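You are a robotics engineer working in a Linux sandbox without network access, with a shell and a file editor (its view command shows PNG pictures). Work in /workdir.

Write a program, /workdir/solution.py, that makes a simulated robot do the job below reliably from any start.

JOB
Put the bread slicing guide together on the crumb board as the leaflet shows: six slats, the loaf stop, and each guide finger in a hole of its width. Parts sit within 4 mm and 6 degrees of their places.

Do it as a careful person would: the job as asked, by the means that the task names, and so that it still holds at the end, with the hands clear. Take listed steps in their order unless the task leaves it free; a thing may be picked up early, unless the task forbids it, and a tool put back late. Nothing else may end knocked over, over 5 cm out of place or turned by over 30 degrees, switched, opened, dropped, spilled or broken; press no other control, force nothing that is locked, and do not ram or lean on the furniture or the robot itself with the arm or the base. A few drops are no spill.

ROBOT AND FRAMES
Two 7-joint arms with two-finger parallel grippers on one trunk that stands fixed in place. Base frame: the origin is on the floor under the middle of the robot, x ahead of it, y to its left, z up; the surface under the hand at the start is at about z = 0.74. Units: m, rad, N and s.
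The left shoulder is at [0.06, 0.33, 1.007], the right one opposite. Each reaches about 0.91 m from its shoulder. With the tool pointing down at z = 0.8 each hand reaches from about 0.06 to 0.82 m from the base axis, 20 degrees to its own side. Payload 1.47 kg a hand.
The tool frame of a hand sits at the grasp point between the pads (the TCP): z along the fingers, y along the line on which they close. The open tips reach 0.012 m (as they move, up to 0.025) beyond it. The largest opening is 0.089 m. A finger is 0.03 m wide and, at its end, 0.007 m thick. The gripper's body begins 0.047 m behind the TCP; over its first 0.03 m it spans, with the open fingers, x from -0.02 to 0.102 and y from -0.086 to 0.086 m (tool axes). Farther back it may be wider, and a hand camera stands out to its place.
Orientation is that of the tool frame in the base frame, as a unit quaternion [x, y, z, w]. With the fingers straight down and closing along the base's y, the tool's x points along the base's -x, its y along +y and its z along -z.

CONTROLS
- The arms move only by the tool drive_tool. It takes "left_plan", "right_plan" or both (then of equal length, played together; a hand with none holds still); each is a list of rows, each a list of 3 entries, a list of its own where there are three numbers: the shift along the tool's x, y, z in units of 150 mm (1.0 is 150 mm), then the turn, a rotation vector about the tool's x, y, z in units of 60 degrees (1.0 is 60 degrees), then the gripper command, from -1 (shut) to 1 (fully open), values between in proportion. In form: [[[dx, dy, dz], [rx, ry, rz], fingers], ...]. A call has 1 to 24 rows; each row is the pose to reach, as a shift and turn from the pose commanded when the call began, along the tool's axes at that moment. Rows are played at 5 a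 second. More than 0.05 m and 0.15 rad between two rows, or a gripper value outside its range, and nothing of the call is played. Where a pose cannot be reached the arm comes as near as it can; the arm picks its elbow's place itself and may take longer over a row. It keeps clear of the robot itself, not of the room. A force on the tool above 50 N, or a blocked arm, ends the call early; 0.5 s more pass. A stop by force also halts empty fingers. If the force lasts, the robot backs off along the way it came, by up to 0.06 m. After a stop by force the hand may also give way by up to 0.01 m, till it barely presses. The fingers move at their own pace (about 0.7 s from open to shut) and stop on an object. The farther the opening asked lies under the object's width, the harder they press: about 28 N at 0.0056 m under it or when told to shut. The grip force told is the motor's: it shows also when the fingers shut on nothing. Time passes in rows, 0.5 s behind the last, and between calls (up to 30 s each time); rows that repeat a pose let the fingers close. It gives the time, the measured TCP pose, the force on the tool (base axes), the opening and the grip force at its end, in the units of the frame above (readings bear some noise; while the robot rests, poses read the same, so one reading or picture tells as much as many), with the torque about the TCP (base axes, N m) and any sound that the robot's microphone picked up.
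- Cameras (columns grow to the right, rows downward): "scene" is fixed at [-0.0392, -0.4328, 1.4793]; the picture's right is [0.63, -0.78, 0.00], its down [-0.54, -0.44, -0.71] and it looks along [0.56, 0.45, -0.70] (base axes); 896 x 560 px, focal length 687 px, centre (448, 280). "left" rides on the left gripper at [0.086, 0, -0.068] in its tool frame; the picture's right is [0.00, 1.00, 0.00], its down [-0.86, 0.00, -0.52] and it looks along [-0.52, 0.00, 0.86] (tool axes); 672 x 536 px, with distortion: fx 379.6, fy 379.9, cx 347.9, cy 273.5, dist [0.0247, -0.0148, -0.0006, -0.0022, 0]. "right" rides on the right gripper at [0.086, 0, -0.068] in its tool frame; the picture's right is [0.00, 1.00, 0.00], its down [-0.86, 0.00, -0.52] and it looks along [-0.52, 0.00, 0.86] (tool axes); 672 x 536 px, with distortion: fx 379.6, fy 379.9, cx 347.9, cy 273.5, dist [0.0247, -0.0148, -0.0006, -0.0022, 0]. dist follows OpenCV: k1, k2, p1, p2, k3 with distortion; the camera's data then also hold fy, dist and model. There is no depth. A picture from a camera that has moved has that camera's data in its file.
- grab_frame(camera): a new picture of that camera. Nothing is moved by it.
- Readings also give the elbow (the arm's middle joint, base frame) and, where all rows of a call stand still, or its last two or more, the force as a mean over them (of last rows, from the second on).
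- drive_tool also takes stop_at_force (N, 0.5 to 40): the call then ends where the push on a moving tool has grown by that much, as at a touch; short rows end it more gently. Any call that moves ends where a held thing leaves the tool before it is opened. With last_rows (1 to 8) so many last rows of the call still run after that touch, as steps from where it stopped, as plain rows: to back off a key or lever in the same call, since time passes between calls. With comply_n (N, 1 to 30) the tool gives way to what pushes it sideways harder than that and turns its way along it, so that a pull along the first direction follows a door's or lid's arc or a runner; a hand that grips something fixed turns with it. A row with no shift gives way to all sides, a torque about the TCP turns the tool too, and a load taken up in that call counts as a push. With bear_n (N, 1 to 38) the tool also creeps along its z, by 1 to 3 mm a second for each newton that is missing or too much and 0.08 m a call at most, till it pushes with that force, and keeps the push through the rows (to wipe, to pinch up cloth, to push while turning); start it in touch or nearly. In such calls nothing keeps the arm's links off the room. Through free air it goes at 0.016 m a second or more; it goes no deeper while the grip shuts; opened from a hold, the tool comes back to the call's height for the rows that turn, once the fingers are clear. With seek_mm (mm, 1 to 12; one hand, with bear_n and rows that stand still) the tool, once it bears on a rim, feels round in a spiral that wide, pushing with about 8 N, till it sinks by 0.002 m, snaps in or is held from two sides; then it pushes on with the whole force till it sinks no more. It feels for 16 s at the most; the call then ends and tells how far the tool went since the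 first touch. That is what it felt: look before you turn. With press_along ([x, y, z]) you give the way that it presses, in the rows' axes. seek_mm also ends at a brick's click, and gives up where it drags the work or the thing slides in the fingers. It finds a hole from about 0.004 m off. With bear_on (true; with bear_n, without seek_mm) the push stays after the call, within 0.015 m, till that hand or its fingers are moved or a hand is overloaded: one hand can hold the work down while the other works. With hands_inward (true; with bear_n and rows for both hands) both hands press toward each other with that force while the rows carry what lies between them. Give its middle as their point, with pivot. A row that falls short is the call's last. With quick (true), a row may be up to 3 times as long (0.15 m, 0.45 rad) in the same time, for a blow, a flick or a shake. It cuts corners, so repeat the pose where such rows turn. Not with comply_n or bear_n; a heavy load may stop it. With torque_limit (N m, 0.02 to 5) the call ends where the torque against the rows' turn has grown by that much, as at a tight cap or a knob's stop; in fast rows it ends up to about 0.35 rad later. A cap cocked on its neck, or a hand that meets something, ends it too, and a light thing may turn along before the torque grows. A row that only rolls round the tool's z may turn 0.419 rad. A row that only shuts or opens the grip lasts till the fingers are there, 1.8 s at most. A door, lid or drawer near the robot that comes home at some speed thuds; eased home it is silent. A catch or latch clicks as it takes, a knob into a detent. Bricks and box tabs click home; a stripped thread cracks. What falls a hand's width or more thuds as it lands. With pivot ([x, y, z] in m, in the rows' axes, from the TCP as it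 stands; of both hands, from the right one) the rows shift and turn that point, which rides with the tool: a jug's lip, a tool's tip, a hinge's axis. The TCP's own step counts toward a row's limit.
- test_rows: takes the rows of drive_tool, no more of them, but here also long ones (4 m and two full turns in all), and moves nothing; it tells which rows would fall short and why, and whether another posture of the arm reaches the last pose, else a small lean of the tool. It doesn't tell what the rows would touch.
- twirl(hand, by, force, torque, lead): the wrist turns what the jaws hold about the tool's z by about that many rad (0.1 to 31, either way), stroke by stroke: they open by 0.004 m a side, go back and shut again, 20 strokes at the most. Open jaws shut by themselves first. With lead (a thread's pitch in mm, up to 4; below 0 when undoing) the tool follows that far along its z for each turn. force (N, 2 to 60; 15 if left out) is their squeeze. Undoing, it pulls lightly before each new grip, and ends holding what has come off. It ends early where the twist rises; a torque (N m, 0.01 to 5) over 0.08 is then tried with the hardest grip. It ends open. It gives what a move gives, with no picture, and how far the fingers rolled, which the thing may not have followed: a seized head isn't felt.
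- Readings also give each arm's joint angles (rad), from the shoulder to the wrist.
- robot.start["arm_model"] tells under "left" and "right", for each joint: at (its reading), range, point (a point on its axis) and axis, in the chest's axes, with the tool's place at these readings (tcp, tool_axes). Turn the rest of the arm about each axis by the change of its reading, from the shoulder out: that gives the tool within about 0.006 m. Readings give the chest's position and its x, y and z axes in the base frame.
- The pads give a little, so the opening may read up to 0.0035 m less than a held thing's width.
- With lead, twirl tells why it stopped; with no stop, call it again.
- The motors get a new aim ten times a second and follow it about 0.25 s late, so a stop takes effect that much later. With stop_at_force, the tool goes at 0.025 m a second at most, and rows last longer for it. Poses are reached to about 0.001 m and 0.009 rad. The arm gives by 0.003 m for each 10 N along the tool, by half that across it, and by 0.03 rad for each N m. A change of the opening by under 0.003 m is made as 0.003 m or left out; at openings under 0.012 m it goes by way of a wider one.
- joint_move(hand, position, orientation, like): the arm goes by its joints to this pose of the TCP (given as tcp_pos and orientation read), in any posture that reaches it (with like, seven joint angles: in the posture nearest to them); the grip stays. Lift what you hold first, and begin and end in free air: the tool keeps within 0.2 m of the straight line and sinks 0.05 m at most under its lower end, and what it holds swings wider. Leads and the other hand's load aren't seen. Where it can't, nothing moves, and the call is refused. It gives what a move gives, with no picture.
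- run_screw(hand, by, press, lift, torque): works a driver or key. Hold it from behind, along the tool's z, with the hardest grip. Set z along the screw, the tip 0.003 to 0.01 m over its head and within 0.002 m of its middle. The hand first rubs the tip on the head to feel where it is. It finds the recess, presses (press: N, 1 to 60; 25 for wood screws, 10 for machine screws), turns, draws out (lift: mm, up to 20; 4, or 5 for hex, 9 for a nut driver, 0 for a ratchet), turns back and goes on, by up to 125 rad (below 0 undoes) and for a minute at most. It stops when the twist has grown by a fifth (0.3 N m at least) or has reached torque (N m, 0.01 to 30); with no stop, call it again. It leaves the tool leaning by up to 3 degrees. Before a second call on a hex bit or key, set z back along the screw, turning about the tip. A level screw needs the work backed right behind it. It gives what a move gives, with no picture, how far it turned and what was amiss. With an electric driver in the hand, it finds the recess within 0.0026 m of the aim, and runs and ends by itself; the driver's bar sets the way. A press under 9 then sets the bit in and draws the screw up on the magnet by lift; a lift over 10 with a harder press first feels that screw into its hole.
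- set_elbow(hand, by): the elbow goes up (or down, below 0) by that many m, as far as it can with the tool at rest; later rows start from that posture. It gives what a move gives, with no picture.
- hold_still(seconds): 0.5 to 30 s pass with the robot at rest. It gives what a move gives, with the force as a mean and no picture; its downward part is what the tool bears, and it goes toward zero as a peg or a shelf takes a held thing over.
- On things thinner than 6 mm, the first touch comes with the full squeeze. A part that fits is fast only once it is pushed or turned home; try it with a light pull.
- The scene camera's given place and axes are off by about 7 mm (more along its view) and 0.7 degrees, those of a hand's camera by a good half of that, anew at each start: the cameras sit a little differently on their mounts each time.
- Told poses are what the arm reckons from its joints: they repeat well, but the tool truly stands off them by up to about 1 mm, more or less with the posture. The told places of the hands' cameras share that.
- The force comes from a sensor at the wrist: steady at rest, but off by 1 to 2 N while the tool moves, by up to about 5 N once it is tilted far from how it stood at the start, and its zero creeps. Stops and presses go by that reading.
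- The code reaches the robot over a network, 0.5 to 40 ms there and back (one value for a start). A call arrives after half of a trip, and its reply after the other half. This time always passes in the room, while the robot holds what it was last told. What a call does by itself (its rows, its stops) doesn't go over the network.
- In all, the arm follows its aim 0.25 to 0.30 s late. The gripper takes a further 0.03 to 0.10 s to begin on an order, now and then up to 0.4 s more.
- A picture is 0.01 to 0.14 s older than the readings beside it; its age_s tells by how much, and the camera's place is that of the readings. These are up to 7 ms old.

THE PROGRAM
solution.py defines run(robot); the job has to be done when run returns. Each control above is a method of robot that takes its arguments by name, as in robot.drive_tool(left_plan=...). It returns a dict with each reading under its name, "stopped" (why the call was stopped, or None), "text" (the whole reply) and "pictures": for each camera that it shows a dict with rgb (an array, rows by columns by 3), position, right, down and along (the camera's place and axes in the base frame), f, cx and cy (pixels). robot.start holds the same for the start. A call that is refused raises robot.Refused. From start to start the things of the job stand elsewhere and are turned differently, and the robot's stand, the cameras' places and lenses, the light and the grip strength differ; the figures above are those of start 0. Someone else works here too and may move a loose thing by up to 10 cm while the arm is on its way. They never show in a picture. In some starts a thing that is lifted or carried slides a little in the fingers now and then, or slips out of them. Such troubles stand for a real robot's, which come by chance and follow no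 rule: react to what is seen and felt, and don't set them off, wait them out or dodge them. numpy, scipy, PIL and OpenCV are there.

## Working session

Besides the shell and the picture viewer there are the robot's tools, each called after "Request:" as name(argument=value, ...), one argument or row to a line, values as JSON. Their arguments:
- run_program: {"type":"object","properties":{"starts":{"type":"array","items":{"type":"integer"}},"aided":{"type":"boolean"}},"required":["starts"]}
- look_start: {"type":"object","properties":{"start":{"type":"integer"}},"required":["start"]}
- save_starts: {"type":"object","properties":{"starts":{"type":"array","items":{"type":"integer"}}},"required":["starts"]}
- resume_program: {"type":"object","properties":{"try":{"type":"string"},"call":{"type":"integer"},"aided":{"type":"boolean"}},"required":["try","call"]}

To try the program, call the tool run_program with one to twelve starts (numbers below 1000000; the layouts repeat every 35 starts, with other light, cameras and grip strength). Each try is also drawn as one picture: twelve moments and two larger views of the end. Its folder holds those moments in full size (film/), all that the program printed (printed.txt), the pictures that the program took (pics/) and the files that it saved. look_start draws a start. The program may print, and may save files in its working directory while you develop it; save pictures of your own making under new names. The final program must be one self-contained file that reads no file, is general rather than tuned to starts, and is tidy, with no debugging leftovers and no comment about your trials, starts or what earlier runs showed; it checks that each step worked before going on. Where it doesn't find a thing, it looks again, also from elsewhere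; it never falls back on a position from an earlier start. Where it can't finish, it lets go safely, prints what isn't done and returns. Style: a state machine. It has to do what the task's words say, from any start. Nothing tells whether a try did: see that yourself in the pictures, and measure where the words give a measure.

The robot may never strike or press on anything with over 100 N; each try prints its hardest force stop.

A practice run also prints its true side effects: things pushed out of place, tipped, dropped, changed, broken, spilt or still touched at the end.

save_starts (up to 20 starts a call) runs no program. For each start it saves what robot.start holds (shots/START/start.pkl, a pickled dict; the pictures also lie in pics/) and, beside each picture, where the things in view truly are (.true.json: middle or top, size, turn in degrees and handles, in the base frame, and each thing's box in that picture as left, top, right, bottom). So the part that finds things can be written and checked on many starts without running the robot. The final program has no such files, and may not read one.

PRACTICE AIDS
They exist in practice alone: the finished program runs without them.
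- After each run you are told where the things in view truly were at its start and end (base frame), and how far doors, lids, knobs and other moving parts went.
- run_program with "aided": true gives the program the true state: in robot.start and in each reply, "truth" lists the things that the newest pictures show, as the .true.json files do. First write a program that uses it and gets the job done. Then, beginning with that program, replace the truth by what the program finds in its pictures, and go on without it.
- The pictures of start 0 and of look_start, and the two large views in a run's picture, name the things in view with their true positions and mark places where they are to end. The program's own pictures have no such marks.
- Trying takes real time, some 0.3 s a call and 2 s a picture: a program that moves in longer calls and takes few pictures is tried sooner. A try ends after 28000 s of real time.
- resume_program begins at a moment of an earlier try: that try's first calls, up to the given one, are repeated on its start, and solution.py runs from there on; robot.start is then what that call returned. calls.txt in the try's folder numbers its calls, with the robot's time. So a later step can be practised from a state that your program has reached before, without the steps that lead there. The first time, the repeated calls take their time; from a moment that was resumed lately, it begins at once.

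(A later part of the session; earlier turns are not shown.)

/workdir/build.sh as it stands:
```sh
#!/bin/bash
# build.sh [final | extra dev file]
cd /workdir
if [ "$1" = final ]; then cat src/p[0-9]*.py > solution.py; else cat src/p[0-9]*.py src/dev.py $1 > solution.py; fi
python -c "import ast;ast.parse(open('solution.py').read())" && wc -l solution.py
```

```bash
cd /workdir && cat src/p5_plan.py
```

```text
# ---------------------------------------------------------------- planning

TRAVEL_Z = 0.875
HOVER = 0.008
RELEASE_ROOM = 0.008
LEAST_GAP = 0.0012
MAX_TILT = np.radians(62)
REGRIP_COST = 2.5
MAX_RESTS = 12

# Turns (yaw, roll) of the tool against a part's faces. Being light, a loose part follows the closing jaws.
SQUARE = ((0.0, 0.0),)
ASKEW = tuple(itertools.product(np.radians(np.arange(-50, 51, 10)), np.radians((0, -10, 10))))

# Ways to put a part on the table, the best first: its upright axis, and a roll from which it falls flat.
STANCES = {SLAT: ((2, 0), (0, 0.7), (0, -0.7)), STOP: ((2, 0), (1, 0), (0, 0)),
           **dict.fromkeys(FINGERS, ((2, 0), (0, 0), (1, 0)))}

Grasps = namedtuple("Grasps", "poses widths patches costs")
Move = namedtuple("Move", "hand part pick opening grasp width seat cost")


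@functools.lru_cache(maxsize=None)
def grasps_for(kind, axis, in_row):
    """Ways to hold a part from above while it stands with that axis upright, as tool poses in its own frame.

    With each go the width between the pads, the middle of their patch on the part, and a cost.
    In a row of fingers the jaws have room only across the row.
    """
    stance, half = kind.resting(axis)
    pad = np.array(list(itertools.product(np.arange(-9.5, 10) / 10 * PAD_HALF_WIDTH, [0],
                                          np.arange(-25.5, 0) / 26 * PAD_LENGTH)))
    cell = 2 * PAD_HALF_WIDTH * PAD_LENGTH / len(pad)
    sets = []
    for heading in np.pi / 2 * np.arange(0, 4, 2 if in_row else 1):
        ahead = np.array([np.cos(heading), np.sin(heading), 0])
        width, span = 2 * np.abs(np.cross(UP, ahead)) @ half, np.abs(ahead) @ half
        if width > MAX_OPENING - RELEASE_ROOM:
            continue
        offsets = np.arange(-12, 13) * max(0.002, span / 8)
        lean, depth, offset = np.array(list(itertools.product(
            np.radians(np.arange(-30, 61, 10)), (0.0085, 0.013, 0.019, 0.026), offsets))).T
        height = 2 * half[2] - depth + PAD_HALF_WIDTH * np.abs(np.sin(lean))
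        tips = invert(stance) @ tool_pose(offset[:, None] * ahead + height[:, None] * UP, heading, lean)
        points = pad @ np.swapaxes(tips[:, :3, :3], 1, 2) + tips[:, None, :3, 3]
        touching = (np.abs(points) < kind.half - 0.0005).all(2)
        area = np.maximum(touching.sum(1), 0.1) * cell
        patches = (points * touching[..., None]).sum(1) * cell / area[:, None]
        poses = tips @ pose(-UP * tip_of(width))
        costs = (0.4 * np.abs(lean) + 0.8 * np.maximum(-lean, 0) + 60e-6 / area
                 + 8 * length((patches @ stance[:3, :3].T)[:, :2]) + 4 * np.abs(offset))
        behind = Boxes(*(field[4:] for field in hand_boxes(width + 0.004)))
        good = (area > 45e-6) & (depth < 2 * half[2] - 0.002) & (kind.boxes.clearance(behind, poses) > 0)
        sets.append([field[good] for field in (poses, np.full(len(poses), width), patches, costs)])
    return Grasps(*(np.concatenate(field) for field in zip(*sets)))


def yaw_and_tilt(tool):
    """Splits a tool's turn away from fingers down into a turn about the vertical and a tilt."""
    turn = tool @ invert(FINGERS_DOWN)
    yaw = np.arctan2(turn[1, 0] - turn[0, 1], turn[0, 0] + turn[1, 1])
    return yaw, turn_of(pose(turn=-UP * yaw) @ turn)


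def straight(start, goal):
    """Closely spaced poses on the straight way from one pose to another."""
    distance, angle = difference(start, goal)
    shares = np.linspace(0, 1, int(max(distance / 0.008, angle / 0.04)) + 2)[:, None]
    turns = pose(turn=shares * turn_of(invert(start) @ goal))
    return shifted(start @ turns, shares * (goal[:3, 3] - start[:3, 3]))


def drawn_in(hand, tools):
    """The poses, moved level toward the shoulder where the arm is too short for them."""
    for _ in range(4):
        span = hand.posture(tools).wrist - hand.shoulder
        level = span * [1, 1, 0]
        excess = length(level) - np.sqrt(np.maximum((MAX_STRETCH - 0.001) ** 2 - span[..., 2] ** 2, 0))
        tools = shifted(tools, -np.maximum(excess, 0)[..., None] * unit(level))
    return tools


def raised(tools, body, height=TRAVEL_Z):
    """The poses, moved straight up till a body of boxes on the tool is over a height."""
    return shifted(tools, np.multiply.outer(np.maximum(height - body.lowest(tools), 0), UP))


def free_room(hand, tools, body, obstacles):
    """Least gap from the obstacles to hand and forearm, for each of the tool poses."""
    return np.minimum(obstacles.clearance(body, tools), obstacles.gaps(hand.posture(tools).forearm, FOREARM_HALF))


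def route(hand, start, goal, body, obstacles, low=False):
    """A clear way in three legs (up, across, down) for a body of boxes on the tool, or None.

    The gap that it keeps shrinks toward its ends. A load is carried low, so that it could not fall far.
    """
    (first_yaw, first_tilt), (last_yaw, last_tilt) = yaw_and_tilt(start), yaw_and_tilt(goal)
    turn = wrap(last_yaw - first_yaw)
    share = np.linspace(0, 1, 64)[:, None]
    bulge = np.sin(np.pi * share)
    line = start[:3, 3] + share * (goal[:3, 3] - start[:3, 3])
    tilts = first_tilt + share * (last_tilt - first_tilt)
    heights = TRAVEL_Z + np.array((-0.08, -0.04, 0, 0.05) if low else (0, 0.05, -0.04, -0.08))
    for detour, height, sweep in itertools.product((0, 0.5, 1), heights, (turn, turn - np.copysign(2 * np.pi, turn))):
        places = line + 0.1 * detour * bulge * unit((hand.shoulder - line) * [1, 1, 0])
        across = pose(places, UP * (first_yaw + share * sweep)) @ pose(turn=tilts * (1 - detour * bulge)) @ FINGERS_DOWN
        across = raised(across, body, height)
        legs = [drawn_in(hand, leg) for leg in (straight(start, across[0]), across, straight(across[-1], goal))]
        path = np.concatenate(legs)
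        if hand.posture(path).reachable().all():
            gone, left = (length((path - end)[:, :2, 3]) + 0.1 * difference(end, path)[1] for end in (start, goal))
            needed = np.minimum(np.minimum(0.5 * gone - 0.001, 0.4 * left + 0.0005), 0.012)
            if (free_room(hand, path, body, obstacles) > needed).all():
                return legs
    return None


def over_seat(seat, tools):
    """From the tool poses at which a part sits in a seat, those at which it hovers over it."""
    return shifted(tools, UP * (seat.depth + HOVER))


def out_of_place(part, tools):
    """From the tool poses at which a part is gripped, those at which it has just been lifted free."""
    if part.seat:
        return over_seat(part.seat, tools)
    return shifted(tools, UP * (HOVER if part.kind.on_table(part.pose) else HOVER + 2 * BOARD.half[2]))


def clear_of(part, tool, opening):
    """From a tool pose with the jaws round a part, the one at which they have been drawn off it upward."""
    top = part.position[2] + np.abs(part.pose[2, :3]) @ part.kind.half
    way = UP - tool[2, 1] * tool[:3, 1]
    return shifted(tool, way / way[2] * max(top + 0.012 - jaw_boxes(opening).lowest(tool), 0))


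def lookout(move):
    """The tool pose, high over the part, from which it is looked at before it is taken."""
    over = clear_of(move.part, move.part.pose @ move.pick, move.opening)
    return drawn_in(move.hand, raised(over, hand_boxes(MAX_OPENING)))


def room_to_release(hand, tools, width, obstacles):
    return np.minimum(free_room(hand, tools, hand_boxes(width), obstacles),
                      obstacles.clearance(hand_boxes(width + RELEASE_ROOM), tools))


class Picks:
    """The tool poses at which a hand can take a part, with the number of the grasp and a cost for each."""

    def __init__(self, hand, part, grasps, skews, shunned):
        self.hand, self.part = hand, part
        sides = part.pose @ part.kind.symmetries[:, None]
        square = sides @ grasps.poses
        steep = square[..., 2, 2] < -np.cos(MAX_TILT)
        square, numbers = square[steep], np.nonzero(steep)[1]
        patches = (sides @ pose(grasps.patches))[steep][:, :3, 3]
        found = []
        for yaw, roll in SQUARE if part.seat else skews:
            turn = pose(turn=UP * yaw) @ pose(turn=roll * unit(np.cross(square[:, :3, 1], UP)))
            tools = pose(patches) @ turn @ pose(-patches) @ square
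            good = hand.reaches(tools) & hand.reaches(out_of_place(part, tools))
            costs = 0.3 * np.arccos(-tools[:, 2, 2].clip(-1, 1)) + 2 * abs(yaw) + 3 * abs(roll) + hand.strain(tools)
            found.append((tools[good], numbers[good], costs[good]))
        self.tools, self.numbers, self.costs = (np.concatenate(field) for field in zip(*found))
        for tool in shunned:
            self.costs += 0.7 * ((length((self.tools - tool)[:, :3, 3]) < 0.015)
                                 & ((self.tools[:, :3, :3] * tool[:3, :3]).sum((1, 2)) > 2.9))
        self.openings, self.rooms = np.zeros(len(self.tools)), np.full(len(self.tools), np.inf)

    def check_room(self, indices, width, others):
        """Works out for some of the poses the best opening to come down with, and the gap that it leaves."""
        indices = indices[np.isinf(self.rooms[indices])]
        tools, everything = self.tools[indices], Boxes.join([others, self.part.boxes])
        openings = np.minimum(width + np.array([0.020, 0.014, 0.009, 0.006, 0.030, 0.042, 0.060]), MAX_OPENING)
        rooms = np.array([everything.clearance(jaw_boxes(opening), tools) for opening in openings])
        self.openings[indices] = openings[np.minimum(rooms, 0.005).argmax(0)]
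        self.rooms[indices] = np.minimum(rooms.max(0), free_room(self.hand, tools, hand_boxes(width), others))


class Planner:
    """Chooses which part goes next, by which hand and which grasp, for the scene as it stands now.

    Shunned tool poses are those of earlier grips: if a part is still there, it is better taken in another way.
    """

    def __init__(self, scene, hands, shunned=()):
        self.scene, self.hands = scene, hands
        self.picks = functools.lru_cache(None)(
            lambda hand, part, hold, skews: Picks(hand, part, grasps_for(*hold), skews, shunned))
        self.place_costs = functools.lru_cache(None)(self.costs_at)

    def next_move(self):
        """A move that seats a part, or else one that lays a part where it can be gripped better. Strays go first."""
        pairs, strays = self.ranked_pairs(), self.scene.strays()
        for parts in (strays, dict.fromkeys(part for part, _ in pairs if part not in strays)):
            chosen = [(part, seat) for part, seat in pairs if part in parts]
            firsts = [next(pair for pair in chosen if pair[0] is part) for part in dict(chosen)]
            for plan, options in ((self.best_move, chosen), (self.relay, firsts),
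                                  (self.relay, [(part, None) for part in parts if not part.seat])):
                for skews, (part, seat) in itertools.product((SQUARE, ASKEW), options):
                    move = plan(part, seat, skews)
                    if move:
                        return move
        raise Setback("no way was found to bring the next part to its seat")

    def ranked_pairs(self):
        """Parts and due seats, first those pairs that leave the arms' reach enough for the other seats."""
        due, ranked = self.scene.due_seats(), []
        for kind in dict.fromkeys(seat.kind for seat in due):
            seats = [seat for seat in self.scene.open_seats() if seat.kind is kind]
            parts = [part for part in self.scene.spare_parts() if part.kind is kind]
            costs = np.array([[self.rough_cost(part, seat) for seat in seats] for part in parts])
            for (row, part), (column, seat) in itertools.product(enumerate(parts), enumerate(seats)):
                if seat in due:
                    rest = np.delete(np.delete(costs, row, 0), column, 1)
                    total = costs[row, column] + rest[linear_sum_assignment(rest)].sum()
                    regret = total - costs[linear_sum_assignment(costs)].sum()
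                    ranked.append((regret + 0.1 * costs[row, column], part, seat))
        return [(part, seat) for _, part, seat in sorted(ranked, key=lambda entry: entry[0])]

    def rough_cost(self, part, seat):
        """The cost of bringing a part to a seat, by reach alone; more if that takes a second grip or hand."""
        costs = [2 * REGRIP_COST]
        for hand in self.hands:
            if part.position[1] * hand.side > 0 and np.isfinite(self.place_costs(hand, seat)).any():
                costs.append(REGRIP_COST + length(part.position - hand.shoulder))
            costs.append(self.move_costs(hand, part, seat, SQUARE).min(initial=np.inf))
        return min(costs)

    @staticmethod
    def costs_at(hand, seat):
        """The cost of each grasp at a seat; infinite where the arm does not reach."""
        grasps = grasps_for(*seat.hold)
        tools = seat.pose @ grasps.poses
        return np.where(hand.reaches(tools) & hand.reaches(over_seat(seat, tools)), grasps.costs + hand.strain(tools), np.inf)

    def move_costs(self, hand, part, seat, skews):
        """The cost of each pick for a seat; infinite where it is known not to work."""
        picks = self.picks(hand, part, seat.hold, skews)
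        return np.where(picks.rooms > LEAST_GAP, picks.costs + self.place_costs(hand, seat)[picks.numbers], np.inf)

    def is_blocked(self, seat, part):
        return self.scene.boxes(part, seat.holder).gaps(seat.pose, seat.kind.half) < LEAST_GAP

    def best_move(self, part, seat, skews):
        moves = [] if self.is_blocked(seat, part) else [self.move_by(hand, part, seat, skews) for hand in self.hands]
        return min(filter(None, moves), key=lambda move: move.cost, default=None)

    def move_by(self, hand, part, seat, skews):
        """The cheapest clear way for one hand to bring a part to a seat, or None."""
        grasps, picks = grasps_for(*seat.hold), self.picks(hand, part, seat.hold, skews)
        costs, others = self.move_costs(hand, part, seat, skews), self.scene.obstacles(hand, part)
        order, tries = np.argsort(costs)[:np.isfinite(costs).sum()], 0
        for batch in np.array_split(order, len(order) // 300 + 1):
            moves = []
            for width in np.unique(grasps.widths[picks.numbers[batch]]):
                chosen = batch[grasps.widths[picks.numbers[batch]] == width]
                picks.check_room(chosen, width, others)
                chosen = chosen[picks.rooms[chosen] > LEAST_GAP]
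                rooms = room_to_release(hand, seat.pose @ grasps.poses[picks.numbers[chosen]], width, others)
                moves += [Move(hand, part, invert(part.pose) @ picks.tools[index], picks.openings[index],
                               grasps.poses[picks.numbers[index]], width, seat,
                               costs[index] + 0.0006 / room + 0.0006 / picks.rooms[index])
                          for index, room in zip(chosen, rooms) if room > LEAST_GAP]
            for move in sorted(moves, key=lambda move: move.cost)[:4]:
                if self.has_route(move, others):
                    return move
                tries += 1
            if tries > 12:
                break
        return None

    @staticmethod
    def has_route(move, others):
        """Whether the ways to the part and from there to its seat are clear."""
        hand, part, pick, high = move.hand, move.part, move.part.pose @ move.pick, lookout(move)
        everything = Boxes.join([others, part.boxes])
        descent = drawn_in(hand, straight(high, clear_of(part, pick, move.opening)))
        loaded = Boxes.join([hand_boxes(move.width), part.kind.boxes.at(invert(move.grasp))])
        return (free_room(hand, descent, hand_boxes(move.opening), everything).min() > 0.0005
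                and route(hand, hand.gateway(high), high, hand_boxes(MAX_OPENING), everything)
                and route(hand, out_of_place(part, pick), over_seat(move.seat, move.seat.pose @ move.grasp), loaded, others))

    def relay(self, part, seat, skews):
        """A move that puts a part down elsewhere on the table; with a seat, so that it can go there next."""
        if seat and not self.is_within_reach(seat, part):
            return None
        for _, rests in itertools.groupby(self.resting_places(part), key=lambda rest: rest.hold):
            rests = (rest for rest in rests if self.could_take(part, rest, skews)
                     and (seat is None or self.rough_cost(Thing(part.kind, rest.pose), seat) < REGRIP_COST))
            for rest in itertools.islice(rests, MAX_RESTS):
                first = self.best_move(part, rest, skews)
                if first and (seat is None or self.could_go_on(part, Thing(part.kind, rest.pose), seat)):
                    return first
        return None

    def is_within_reach(self, seat, part):
        """Whether some hand has the reach and the room to let a part go in a seat."""
        grasps = grasps_for(*seat.hold)
        for hand, width in itertools.product(self.hands, np.unique(grasps.widths)):
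            tools = seat.pose @ grasps.poses[(grasps.widths == width) & np.isfinite(self.place_costs(hand, seat))]
            if len(tools) and room_to_release(hand, tools, width, self.scene.obstacles(hand, part)).max() > LEAST_GAP:
                return not self.is_blocked(seat, part)
        return False

    def could_take(self, part, rest, skews):
        """Whether some hand might still take a part so as to put it into a resting place."""
        return any(np.isfinite(self.move_costs(hand, part, rest, skews)).any() for hand in self.hands)

    def could_go_on(self, part, resting, seat):
        parts = self.scene.parts
        self.scene.parts = [resting if other is part else other for other in parts]
        move = self.best_move(resting, seat, SQUARE)
        self.scene.parts = parts
        return move is not None

    def resting_places(self, part):
        """Yields clear places on the table, stance by stance, first those with room and near the middle of the work."""
        kind, others = part.kind, self.scene.boxes(part)
        floors = pose(self.scene.chart.roomy_spots(0.09)[:, None], np.outer(np.pi * np.arange(4) / 4, UP)).reshape(-1, 4, 4)
        remoteness = length(floors[:, :3, 3] - self.scene.board.position * [0.8, 0.5, 1])
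        for axis, roll in STANCES[kind]:
            stance, half = kind.resting(axis)
            tipped = floors @ pose(UP * half[1] * abs(np.sin(roll)), (roll, 0, 0))
            gaps = others.gaps(tipped @ stance, kind.half, enough=0.06)
            for index in np.argsort(remoteness - 3 * gaps)[:100]:
                if gaps[index] > 0.02:
                    yield Seat(TABLE, kind, invert(TABLE.pose) @ tipped[index], axis=axis)

    def placement(self, move, seats):
        """The move of a part that is in the hand, made to fit how it lies there: to one of the seats, or else the table."""
        hand, part = move.hand, move.part
        others, grasps = self.scene.obstacles(hand), part.kind.symmetries @ invert(hand.load.pose)
        for seat in itertools.chain(seats, self.resting_places(part)):
            if seat.kind is part.kind and not self.is_blocked(seat, part):
                tools = seat.pose @ grasps
                good = ((tools[:, 2, 2] < -np.cos(MAX_TILT + 0.2)) & hand.posture(tools).reachable()
                        & (room_to_release(hand, tools, hand.opening, others) > 0.0002))
                for grasp in sorted(grasps[good], key=lambda grasp: difference(hand.pose, seat.pose @ grasp)[1]):
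                    if route(hand, hand.pose, over_seat(seat, seat.pose @ grasp), hand.body(), others):
                        return move._replace(grasp=grasp, seat=seat)
        raise Setback(f"no place was found for the {part.kind.name} in the {hand.name} hand")
```

```bash
cd /workdir && cat src/p6_hand.py src/dev.py
```

```text
# ---------------------------------------------------------------- moving a hand

GATEWAY_Z = 1.02
TOUCH, PUSH, GUARD, PULL = 5.0, 7.0, 9.0, 12.0


class Hand:
    """One arm with its gripper and camera."""

    def __init__(self, robot, name, side):
        self.robot, self.name, self.side = robot, name, side
        self.shoulder = np.array(robot.start["chest position"]) + [0.06, 0.33 * side, 0]
        self.read(robot.start)
        self.asked_opening = MAX_OPENING
        self.load = self.partner = None
        self.told_mount = invert(self.pose) @ told_camera(robot.start["pictures"][name])
        self.mount_error = np.eye(4)
        self.table_tint, self.table_light = None, 110.0
        self.home = self.viewpoint(0.50, 0.45 * side)

    def read(self, reply):
        turn = Rotation.from_quat(reply[self.name + "_orientation"]).as_rotvec()
        self.pose = pose(reply[self.name + "_tcp_pos"], turn)
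        self.opening = reply[self.name + "_gripper_width"]
        self.joints = np.array(reply[self.name + "_joint angles"])
        self.stopped = reply["stopped"]

    # ---- where it can be

    def body(self):
        """Boxes of the hand and of what it holds, in the tool frame."""
        return Boxes.join([hand_boxes(self.opening), self.load.boxes if self.load else NO_BOXES])

    def posture(self, tools):
        return Posture(self.shoulder, tools)

    def reaches(self, tools):
        return self.posture(tools).reachable(slack=1)

    def strain(self, tools):
        """A cost that grows as the arm nears its full stretch."""
        return 4 * np.maximum(self.posture(tools).stretch - 0.6, 0)

    def heading_to(self, x, y):
        return np.arctan2(y - self.shoulder[1], x - self.shoulder[0])

    def viewpoint(self, x, y):
        """The tool pose at which the camera looks straight down from high over a spot."""
        tool = tool_pose((0, 0, 0), self.heading_to(x, y), CAMERA_PITCH)
        return drawn_in(self, shifted(tool, [x, y, 1.16] - (tool @ self.told_mount)[:3, 3]))

    def view_of(self, point, turn, lean):
        """The tool pose at which the camera looks at a point from close by, turned away from the arm's own heading."""
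        tool = tool_pose((0, 0, 0), self.heading_to(*point[:2]) + turn, lean)
        camera = tool @ self.told_mount
        sight = camera[:3, 2] * (TABLE_Z + 0.27 - point[2]) / camera[2, 2]
        return drawn_in(self, shifted(tool, point + sight - camera[:3, 3]))

    def gateway(self, tool):
        """A pose in free air near a tool pose, from which the arm can swing home and back by its joints."""
        posture = self.posture(tool)
        radius = np.clip(length((tool[:3, 3] - self.shoulder)[:2]), 0.35, 0.55)
        spot = self.shoulder[:2] + radius * np.array([np.cos(posture.heading), np.sin(posture.heading)])
        return tool_pose([*spot, GATEWAY_Z], posture.heading + np.clip(posture.roll, -2.6, 2.6))

    def at_home(self):
        return difference(self.pose, self.home)[0] < 0.01

    def twisted(self):
        """Whether the shoulder has wandered from the posture with the elbow up."""
        return np.abs(self.joints - self.posture(self.pose).joints(self.side))[:3].max() > 0.9

    # ---- seeing and feeling

    def look(self, past_load=True):
        """A new picture, in which the jaws count as unseen, and with past_load also what they hold."""
        hidden = [jaw_boxes(self.opening).grown(0.0012)]
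        if past_load and self.load:
            hidden.append(self.load.boxes.grown(0.003))
        return Shot(self, self.robot.grab_frame(camera=self.name)["pictures"][self.name], Boxes.join(hidden))

    def holds(self):
        """Whether there is something between the shut jaws."""
        return self.asked_opening == 0 and self.opening > 0.005

    def feel(self, goal, force):
        """Goes straight to the goal, slowly; tells whether something stopped it on the way."""
        count = int(difference(self.pose, goal)[0] / 0.02) + 1
        step = invert(self.pose) @ goal
        shares = np.arange(1, count + 1)[:, None] / count
        self.drive(self.pose @ pose(shares * step[:3, 3], shares * turn_of(step)), stop_at_force=force)
        return bool(self.stopped)

    # ---- moving

    def drive(self, poses, **options):
        steps = invert(self.pose) @ np.asarray(poses)
        fingers = float(np.clip(2 * self.asked_opening / MAX_OPENING - 1, -1, 1))
        rows = [[(shift / 0.15).tolist(), (turn / np.radians(60)).tolist(), fingers]
                for shift, turn in zip(steps[:, :3, 3], turn_of(steps))]
        self.read(self.robot.drive_tool(**{self.name + "_plan": rows}, **options))

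    def pause(self):
        """Stands still for long enough that arm and jaws come to rest."""
        self.drive([self.pose] * 2)

    def set_opening(self, opening):
        if opening != self.asked_opening:
            self.asked_opening = opening
            self.pause()

    def let_go(self, opening):
        self.set_opening(min(opening, MAX_OPENING))
        self.load = None

    def follow(self, path, pace=0.04):
        """Goes along a path, by about pace (m) a row, and comes to rest at its end. Down among the things it feels its way."""
        guarded = path[-1, 2, 3] < path[0, 2, 3] - 0.005 and self.body().lowest(path[-1]) < TRAVEL_Z - 0.01
        distances, angles = difference(path[:-1], path[1:])
        clock = np.concatenate([[0], np.cumsum(np.maximum(distances / pace, angles / 0.125) + 1e-6)])
        times = np.linspace(0, clock[-1], int(clock[-1]) + 2)[1:]
        spots = np.interp(times, clock, np.arange(len(path)))
        before = np.minimum(spots.astype(int), len(path) - 2)
        steps, shares = invert(path[before]) @ path[before + 1], (spots - before)[:, None]
        rows = path[before] @ pose(shares * steps[:, :3, 3], shares * turn_of(steps))
        for part in np.array_split(np.concatenate([rows, rows[-1:]]), len(rows) // 23 + 1):
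            self.drive(part, **({"stop_at_force": GUARD} if guarded else {}))
            distance, angle = difference(self.pose, part[-1])
            if self.stopped or distance > 0.012 or angle > 0.06:
                raise Setback(f"the {self.name} hand did not get there: {self.stopped or 'it fell short'}")

    def go_straight(self, goal, pace=0.025):
        distance, angle = difference(self.pose, goal)
        if distance > 0.002 or angle > 0.02:
            self.follow(drawn_in(self, straight(self.pose, goal)), pace)

    def settle(self, goal, tolerance=0.0004):
        """Takes out what is left between the pose reached and the goal."""
        for _ in range(3):
            distance, angle = difference(self.pose, goal)
            if distance < tolerance and angle < 8 * tolerance:
                return
            self.follow(straight(self.pose, goal), pace=0.02)

    def rise(self):
        """Goes straight up, over all that stands on the table."""
        self.go_straight(raised(self.pose, self.body()))

    def travel(self, goal, obstacles):
        """Goes up, across and down to the goal, clear of the obstacles; an empty hand by way of its home if need be."""
        legs = not self.at_home() and route(self, self.pose, goal, self.body(), obstacles, low=self.load is not None)
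        if not legs and self.load is None:
            self.go_home()
            self.swing_to(self.gateway(goal))
            legs = route(self, self.pose, goal, self.body(), obstacles)
        if not legs:
            raise Setback(f"no clear way was found for the {self.name} hand")
        for leg, pace in zip(legs, (0.025, 0.04, 0.025)):
            distance, angle = difference(leg[0], leg[-1])
            if distance > 0.002 or angle > 0.02:
                self.follow(leg, pace)

    def swing_to(self, goal):
        """Goes to a pose in free air by the joints, which brings the elbow back up."""
        self.read(self.robot.joint_move(hand=self.name, position=goal[:3, 3].tolist(),
                                        orientation=Rotation.from_matrix(goal[:3, :3]).as_quat().tolist(),
                                        like=self.posture(goal).joints(self.side)))
        self.pause()

    def go_home(self):
        """Takes the empty hand up and out of the other's way. A twisted arm may fall short on the way to its gateway."""
        if self.at_home():
            return
        if self.pose[2, 3] < GATEWAY_Z - 0.03:
            self.rise()
            with contextlib.suppress(Setback):
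                self.go_straight(self.gateway(self.pose), pace=0.04)
        self.swing_to(self.home)


# ================================================================ development hooks (left out of the final build)
import pickle as _pk, time as _tm, traceback as _tb
np.set_printoptions(precision=2, suppress=True, linewidth=200)
_D = dict(n=0, log=open('dev.txt', 'w'), truth=None, t=0, pics=[], job=None, state='', pic=None, drop=0)
def _log(*a):
    print('[%d %.0fs]' % (_D['n'], _D['t']), *a, file=_D['log'], flush=True)
def _tname(t): return t['name'].replace('board slat', 'slat')
def _held(truth):
    for h in _D['job'].hands:
        if h.load:
            want = (h.pose @ h.load.pose)[:3, 3]
            t = min((t for t in truth if _tname(t) == h.load.kind.name), key=lambda t: length(want - t['centre']), default=None)
            if t and length(want - t['centre']) < .07: _log('  T held', carry(invert(h.pose), np.array(t['centre'])) * 1e3, 'believed', h.load.pose[:3, 3] * 1e3, 'tilt', t.get('tilt'))
def _compare(job):
    for t in _D['truth'] or []:
        c = [p for p in job.scene.parts + [job.scene.board] if p.kind.name == _tname(t)]
        e = min((length(p.position - t['centre']) for p in c), default=9)
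        if e > .0035 and _tname(t) in [k.name for k in list(PARTS) + [BOARD]]: _log('  T MISMATCH %.1f' % (e * 1e3), t['name'], t['centre'], 'yaw', t.get('yaw'), 'tilt', t.get('tilt'))
class _Robot:
    def __init__(s, r): s.r, s.start, s.Refused = r, r.start, r.Refused
    def __getattr__(s, name):
        def call(**k):
            _D['n'] += 1
            R = getattr(s.r, name)(**k); _D['t'] = R.get('time', _D['t'])
            if R.get('truth'):
                _D['truth'] = R['truth']
                if name == 'grab_frame': _held(R['truth'])
            if R.get('stopped') and 'changed by as much' not in R['stopped']: _log('  stopped:', R['stopped'][:250])
            if 'heard' in R.get('text', ''): _log('  text:', [l for l in R['text'].split('\n') if 'heard' in l])
            if name != 'grab_frame': _D['last'] = R
            return R
        return call
def _vec(T): return np.r_[T[:3, 3] * 1e3, np.degrees(turn_of(T))]
def _snap(job):
    sc = job.scene
    return [(t.kind.name, t.pose.copy(), None if t.seat is None else t.seat.step or 0) for t in [sc.board] + sc.fixtures + sc.racks + sc.parts]
_look = Hand.look
def _look2(self, *a, **k):
    s = _look(self, *a, **k); j = _D['job']
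    _D['pics'].append(dict(n=_D['n'], hand=self.name, state=_D['state'], opening=self.opening, hidden=tuple(s.hidden), mount_error=self.mount_error, told_mount=self.told_mount,
                           load=self.load and (self.load.kind.name, self.load.pose.copy()), scene=_snap(j), truth=_D['truth'], tint=self.table_tint, light=self.table_light,
                           part=j.move and (j.move.part.kind.name, j.move.part.pose.copy())))
    _pk.dump(_D['pics'], open('pics.pkl', 'wb')); return s
Hand.look = _look2
_measure = measure
def measure(kind, guess, shots, *a, **k):
    f = _measure(kind, guess, shots, *a, **k)
    if _D['state'] not in ('locate', 'calibrate'): _log('  measure', kind.name, _vec(invert(guess) @ f.pose), 'support %.2f (%d of %d)' % (f.support, f.agreeing, f.sought))
    return f
_shows = Scene.shows
def _shows2(self, part, shots, *a):
    if _D['state'] != 'locate': _log('  shows %.2f' % min(s.agreement(part.kind, part.pose, self.boxes(part)) for s in shots))
    return _shows(self, part, shots, *a)
Scene.shows = _shows2
def _desc(p): return '%s %s up%s' % (p.kind.name, p.position.round(3).tolist(), p.pose[2, :3].round(2).tolist())
def _wrap(name):
    f = getattr(Job, name)
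    def g(self):
        _D['state'] = name; _D['job'] = self; t = _tm.process_time()
        try: r = f(self)
        except Exception as e:
            _log(name, 'RAISED', repr(e))
            if 'fell short' in repr(e):
                _log('   ', _D['last']['text'][:300].replace('\n', ' | '))
                for h in self.hands: _log('   ', h.name, _vec(h.pose), h.joints, np.array(h.posture(h.pose).joints(h.side)))
            raise
        m = self.move; x = ''
        if name == 'choose' and r.__name__ == 'approach':
            T = m.seat.pose @ m.grasp
            x = '%s %s -> step %s %s lean %.0f cost %.2f open %.0f grasp %s' % (m.hand.name, _desc(m.part), m.seat.step, (m.seat.local[:2, 3] * 1e3).round().tolist() + [m.seat.hold[1]], np.degrees(np.arccos(-T[2, 2].clip(-1, 1))), m.cost, m.opening * 1e3, m.grasp[:3, 3] * 1e3)
            x += ' skew %.0f' % np.degrees(min(difference(m.pick, s @ m.grasp)[1] for s in m.part.kind.symmetries))
        if name == 'grip': x = 'width %.1f' % (m.hand.opening * 1e3) + ' joints off ' + str(m.hand.joints - m.hand.posture(m.hand.pose).joints(m.hand.side))
        if name == 'locate':
            sc = self.scene; _compare(self)
            x = 'board %s parts %d open %d suspects %s loose %s' % (_vec(sc.board.pose), len(sc.parts), len(sc.open_seats()), np.round(sc.suspects, 3).tolist(), [_desc(p) for p in sc.parts if not p.seat and (p.kind in FINGERS or abs(p.pose[2, 2]) < .99 or p in sc.strays())])
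            _pk.dump(_snap(self), open('scene%d.pkl' % _D['n'], 'wb'))
        if name == 'report': _compare(self); x = 'open %d' % len(self.scene.open_seats())
        _log(name, '(%.1f)' % (_tm.process_time() - t), x); return r
    g.__name__ = name; setattr(Job, name, g)
for _n in 'withdraw survey look_closely calibrate locate choose approach grip carry align insert release recover put_down report'.split(): _wrap(_n)
_feel = Hand.feel
def _feel2(self, goal, force):
    r = _feel(self, goal, force); L = _D['last']
    if _D['state'] == 'insert' or r: _log('  feel: off goal', (self.pose - goal)[:3, 3] * 1e3, 'force', np.array(L[self.name + '_force']), 'width %.1f' % (self.opening * 1e3))
    return r
Hand.feel = _feel2
_follow = Hand.follow
def _follow2(self, path, pace=0.04):
    """Practice only: lets the load fall somewhere on the way, to exercise the recovery."""
    rng = _D['rng']
    if self.load and _D['state'] in ('carry', 'align') and rng.random() < _D['drop'] * min(1, .25 + difference(path[0], path[-1])[0] / .2):
        cut = rng.integers(2, len(path) + 1); _follow(self, path[:cut], pace)
        self.set_opening(self.opening + .012); self.set_opening(0)
        _log('  DEV DROP at', (self.pose @ self.load.pose)[:3, 3] * 1e3); raise Setback('dev drop')
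    return _follow(self, path, pace)
Hand.follow = _follow2
def run(robot):
    _D['rng'] = np.random.default_rng(int(robot.start['pictures']['left']['rgb'].sum()) + _D.get('seed', 0))
    try: Job(_Robot(robot)).run()
    except Exception:
        _log(_tb.format_exc()); raise
```

```bash
cd /workdir && cat src/p7_job.py
```

```text
# ---------------------------------------------------------------- the job

SURVEY_SPOTS = np.array([(0.50, 0.45), (0.76, 0.42), (0.70, 0.10), (0.48, 0.10)])
CLOSE_VIEWS = ((-1.9, 0), (0, 0.35), (1.9, 0))
MAX_SETBACKS, MAX_SEARCHES, MAX_ATTEMPTS = 12, 3, 6
IN_HAND = np.array([0.001, 0.0005, 0.001, 0.005, 0.012, 0.005])
SLID_IN_HAND = np.array([0.005, 0.0005, 0.005, 0.025, 0.08, 0.025])


def sidestep(count, size):
    """A level step in a direction that differs with each count; none for a count under 1."""
    return size * (count > 0) * np.array([np.cos(2.4 * count), np.sin(2.4 * count), 0])


class Job:
    """The state machine. Each state is a method that does one step, checks it and returns the next state.

    A step that fails raises a Setback, which leads to the state recover.
    """

    def __init__(self, robot):
        self.robot = robot
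        self.hands = left, right = Hand(robot, "left", 1), Hand(robot, "right", -1)
        left.partner, right.partner = right, left
        self.scene = Scene()
        self.move, self.shots, self.shunned = None, [], []
        self.calibrated, self.checked_step = False, None
        self.fewest_open = len(self.scene.seats)
        self.surveys = self.searches = self.setbacks = self.attempts = self.jams = 0

    def run(self):
        state = self.withdraw
        while state:
            try:
                state = state()
            except (Setback, self.robot.Refused) as trouble:
                print(f"{state.__name__}: {trouble}")
                self.setbacks += 1
                state = self.recover if self.setbacks < 2 * MAX_SETBACKS else self.report

    # ---- finding things

    def withdraw(self):
        """Gets the hands clear, to look at everything anew."""
        for hand in self.hands:
            hand.go_home()
            hand.let_go(MAX_OPENING)
        self.move = None
        return self.survey if self.setbacks < MAX_SETBACKS else self.report

    def survey(self):
        """Takes pictures of the whole table, each time from somewhat different places."""
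        self.shots = []
        for hand in self.hands:
            for x, y in SURVEY_SPOTS + sidestep(self.surveys, 0.04)[:2]:
                hand.swing_to(hand.viewpoint(x, y * hand.side))
                self.shots.append(hand.look())
            hand.swing_to(hand.home)
        self.surveys += 1
        return self.look_closely

    def look_closely(self):
        """Takes pictures from all round the board, and round the spots where something unknown seemed to lie."""
        board = self.scene.board.pose if self.calibrated else self.scene.board_guesses(Chart(self.shots))[0]
        for hand in self.hands:
            obstacles = self.scene.obstacles(hand)
            spots = [board[:3, 3]] + [spot for spot in self.scene.suspects if spot[1] * hand.side > 0]
            for spot, (turn, lean) in itertools.product(spots, CLOSE_VIEWS):
                view = hand.view_of(spot, turn + sidestep(self.surveys - 1, 0.4)[0], lean)
                if hand.posture(view).reachable() and free_room(hand, view, hand.body(), obstacles) > 0.025:
                    hand.travel(view, obstacles)
                    self.shots.append(hand.look())
            hand.go_home()
        return self.locate if self.calibrated else self.calibrate

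    def calibrate(self):
        """Learns from the pictures of the board how the cameras sit on the hands."""
        guesses = self.scene.board_guesses(Chart(self.shots))
        fit, errors = max((calibration(self.hands, guess, self.shots) for guess in guesses),
                          key=lambda result: result[0].support)
        if fit.support < 0.8:
            raise Setback("the pictures of the board do not agree")
        for hand, error in zip(self.hands, errors):
            hand.mount_error = error
        for shot in self.shots:
            shot.classify()
        self.scene.board.pose, self.calibrated = fit.pose, True
        return self.locate

    def locate(self):
        """Finds all the things. If a part stays missing after some more looks, the work goes on without it."""
        self.scene.review(self.shots)
        self.checked_step = self.scene.due_step()
        if not self.scene.missing():
            self.searches = 0
        elif self.searches < MAX_SEARCHES:
            self.searches += 1
            print("not found yet: " + ", ".join(kind.name for kind in self.scene.missing()))
            return self.survey
        return self.choose

    # ---- bringing a part to its seat

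    def choose(self):
        """Plans the next move. A step of the leaflet is done only when fresh pictures show its seats filled."""
        open_seats = len(self.scene.open_seats())
        if self.scene.due_step() != self.checked_step:
            return self.withdraw
        if not open_seats:
            return self.report
        if open_seats < self.fewest_open:
            self.fewest_open, self.setbacks = open_seats, 0
        self.move = Planner(self.scene, self.hands, self.shunned).next_move()
        self.shunned.append(self.move.part.pose @ self.move.pick)
        self.attempts = self.jams = 0
        for hand in self.hands:
            if hand is not self.move.hand or hand.twisted():
                hand.go_home()
        return self.approach

    def approach(self):
        """Goes over the part, and makes sure twice on the way down that it still lies there."""
        hand, part, move = self.move.hand, self.move.part, self.move
        hand.travel(lookout(move), self.scene.obstacles(hand))
        hand.set_opening(MAX_OPENING)
        shot = hand.look()
        if part.seat:
            self.scene.update(part.seat.holder, [shot])
        self.confirm(part, shot)
        hand.set_opening(move.opening)
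        hand.go_straight(clear_of(part, part.pose @ move.pick, move.opening))
        self.confirm(part, hand.look())
        return self.grip

    def confirm(self, part, shot):
        spread = IN_SEAT if part.seat else FLAT if part.kind.on_table(part.pose) else AT_REST
        measured = self.scene.update(part, [shot], spread).support > 0.66
        if not self.scene.shows(part, [shot], 0.6 if measured else 0.85):
            raise Setback(f"the {part.kind.name} is not where it was")

    def grip(self):
        hand, part, move = self.move.hand, self.move.part, self.move
        pick = part.pose @ move.pick
        hand.settle(clear_of(part, pick, move.opening))
        if hand.feel(pick, TOUCH):
            raise Setback(f"the hand met something on its way to the {part.kind.name}")
        hand.settle(pick)
        hand.set_opening(0)
        if not -0.004 < hand.opening - move.width < 0.003:
            hand.let_go(move.opening)
            raise Setback(f"the jaws did not close on the {part.kind.name}")
        hand.load = Thing(part.kind, invert(move.grasp))
        self.scene.parts.remove(part)
        if hand.feel(out_of_place(part, hand.pose), PULL):
            hand.let_go(move.opening)
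            raise Setback(f"the {part.kind.name} did not come along")
        return self.carry

    def carry(self):
        """Brings the part close to its seat, and measures there how it lies in the hand."""
        hand, seat = self.move.hand, self.move.seat
        self.attempts += 1
        if self.attempts > MAX_ATTEMPTS:
            raise Setback(f"the {seat.kind.name} cannot be brought into its seat")
        fits = []
        for view in self.load_views():
            hand.travel(view, self.scene.obstacles(hand))
            self.check_hold()
            shot = hand.look(past_load=False)
            fits.append(self.measure_load(shot))
            if fits[-1].support > 0.75:
                break
        fits = [fit for fit in fits if fit.share > 0.75]
        if not fits:
            self.attempts = MAX_ATTEMPTS
            raise Setback(f"the {seat.kind.name} cannot be made out in the hand")
        hand.load.pose = max(fits, key=lambda fit: fit.agreeing).pose
        self.find_holder(shot)
        self.move = Planner(self.scene, self.hands).placement(self.move, [seat] + self.scene.due_seats())
        hand.load.pose = invert(self.move.grasp)
        return self.align if self.move.seat is seat else self.carry

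    def load_views(self):
        """Yields poses near the seat that the hand gets to, first those where its load stands out from what is behind."""
        hand, seat, boxes = self.move.hand, self.move.seat, self.scene.boxes()
        hover = over_seat(seat, seat.pose @ invert(hand.load.pose))
        high = raised(hover, hand.body(), TABLE_Z + 0.04 if seat.holder is TABLE else TRAVEL_Z)
        views = drawn_in(hand, shifted(high, np.outer((0, 0.05, -0.05, 0.1, -0.1), unit(high[:3, 1] * [1, 1, 0]))))
        alike = Boxes(*(field[boxes.colours == seat.kind.colour] for field in boxes)).grown(0.004)

        def blur(view):
            outline = carry(view @ hand.load.pose, seat.kind.corners)
            hits = alike.entries((view @ hand.told_mount)[:3, 3], outline)
            return np.isfinite(hits).any(1).mean() + 3 * length(view[:3, 3] - high[:3, 3])

        obstacles = self.scene.obstacles(hand)
        for view in sorted(views[free_room(hand, views, hand.body(), obstacles) > 0.005], key=blur) + [hover]:
            if route(hand, hand.pose, view, hand.body(), obstacles):
                yield view

    def check_hold(self):
        if not self.move.hand.holds():
            raise Setback(f"the {self.move.part.kind.name} has left the hand")

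    def measure_load(self, shot):
        """Fits the held part in the tool frame: as it was gripped, unless it clearly fits better as having slid."""
        load, blockers = self.move.hand.load, self.scene.boxes()
        fits = [measure(load.kind, shot.tool @ load.pose, [shot], blockers, spread, reaches, shot.tool)
                for spread, reaches in ((IN_HAND, (6, 4, 2)), (SLID_IN_HAND, (12, 6, 3, 2)), (SLID_IN_HAND, (24, 12, 6, 3, 2)))]
        best = fits[np.argmax([fit.agreeing - 1.5 * index for index, fit in enumerate(fits)])]
        return best._replace(pose=invert(shot.tool) @ best.pose)

    def find_holder(self, shot):
        holder, hand = self.move.seat.holder, self.move.hand
        if holder is not TABLE:
            fit = self.scene.update(holder, [shot], extra=hand.load.boxes.at(shot.tool))
            if fit.share < 0.66 and fit.sought > ENOUGH_EDGES / 2:
                raise Setback(f"the {holder.kind.name} is not where it was")

    def align(self):
        """Holds the part just over its seat, by a picture taken from right there; after jams, a little aside."""
        hand, seat, grasp = self.move.hand, self.move.seat, self.move.grasp
        hand.travel(over_seat(seat, seat.pose @ grasp), self.scene.obstacles(hand))
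        self.find_holder(hand.look())
        hand.settle(shifted(over_seat(seat, seat.pose @ grasp), sidestep(self.jams - 1, 0.0008)))
        self.check_hold()
        return self.insert

    def insert(self):
        """Lowers the part till it bears, and checks that it does so on the floor of its seat."""
        hand, seat = self.move.hand, self.move.seat
        hover = hand.pose
        seated = shifted(hover, -UP * (seat.depth + HOVER))
        bears = hand.feel(shifted(seated, -UP * 0.008), PUSH)
        self.check_hold()
        if bears and hand.pose[2, 3] - seated[2, 3] < (seat.depth / 3 or HOVER):
            return self.release
        hand.go_straight(hover)
        self.jams += 1
        return self.carry

    def release(self):
        """Lets go, draws back, and checks in a picture that the part has stayed."""
        hand, part, seat = self.move.hand, self.move.part, self.move.seat
        hand.let_go(self.move.width + RELEASE_ROOM)
        part.pose, part.seat = seat.pose, None if seat.holder is TABLE else seat
        self.scene.parts.append(part)
        hand.go_straight(clear_of(part, hand.pose, hand.opening))
        hand.rise()
        if seat.holder is TABLE:
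            self.setbacks += 1
            if not part.kind.on_table(part.pose) or self.setbacks >= MAX_SETBACKS:
                return self.withdraw
        if not self.scene.shows(part, [hand.look()]):
            raise Setback(f"the {part.kind.name} has not stayed where it was put")
        self.move = None
        return self.choose

    # ---- coping with setbacks, and ending

    def recover(self):
        """A part that is still in the hand gets another attempt, or else is put down. Then all is looked at anew."""
        if not self.move:
            return self.withdraw
        hand = self.move.hand
        hand.pause()
        if hand.holds() and self.attempts < MAX_ATTEMPTS and self.setbacks < MAX_SETBACKS:
            self.attempts += 1
            return self.carry
        if hand.holds():
            return self.put_down
        hand.load = None
        return self.withdraw

    def put_down(self):
        """Lowers what the hand holds till it bears, on a clear spot of the table if it gets there, and lets go."""
        hand = self.move.hand
        for _ in range(3):
            with contextlib.suppress(Setback):
                hand.rise()
                move = Planner(self.scene, self.hands).placement(self.move, [])
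                hand.travel(drawn_in(hand, shifted(move.seat.pose @ move.grasp, UP * 0.06)), self.scene.obstacles(hand))
                break
        if hand.holds():
            hand.feel(shifted(hand.pose, UP * (TABLE_Z + 0.001 - hand_boxes(hand.opening).lowest(hand.pose))), TOUCH)
        hand.let_go(hand.opening + 2 * RELEASE_ROOM)
        return self.withdraw

    def report(self):
        undone = [f"{seat.kind.name} (step {seat.step})" for seat in self.scene.open_seats()]
        print("Not done: " + ", ".join(undone) if undone else "The slicing guide is put together.")
        return None


def run(robot):
    Job(robot).run()
```

```bash
cd /workdir && ./build.sh
```

```text
1900 solution.py
```

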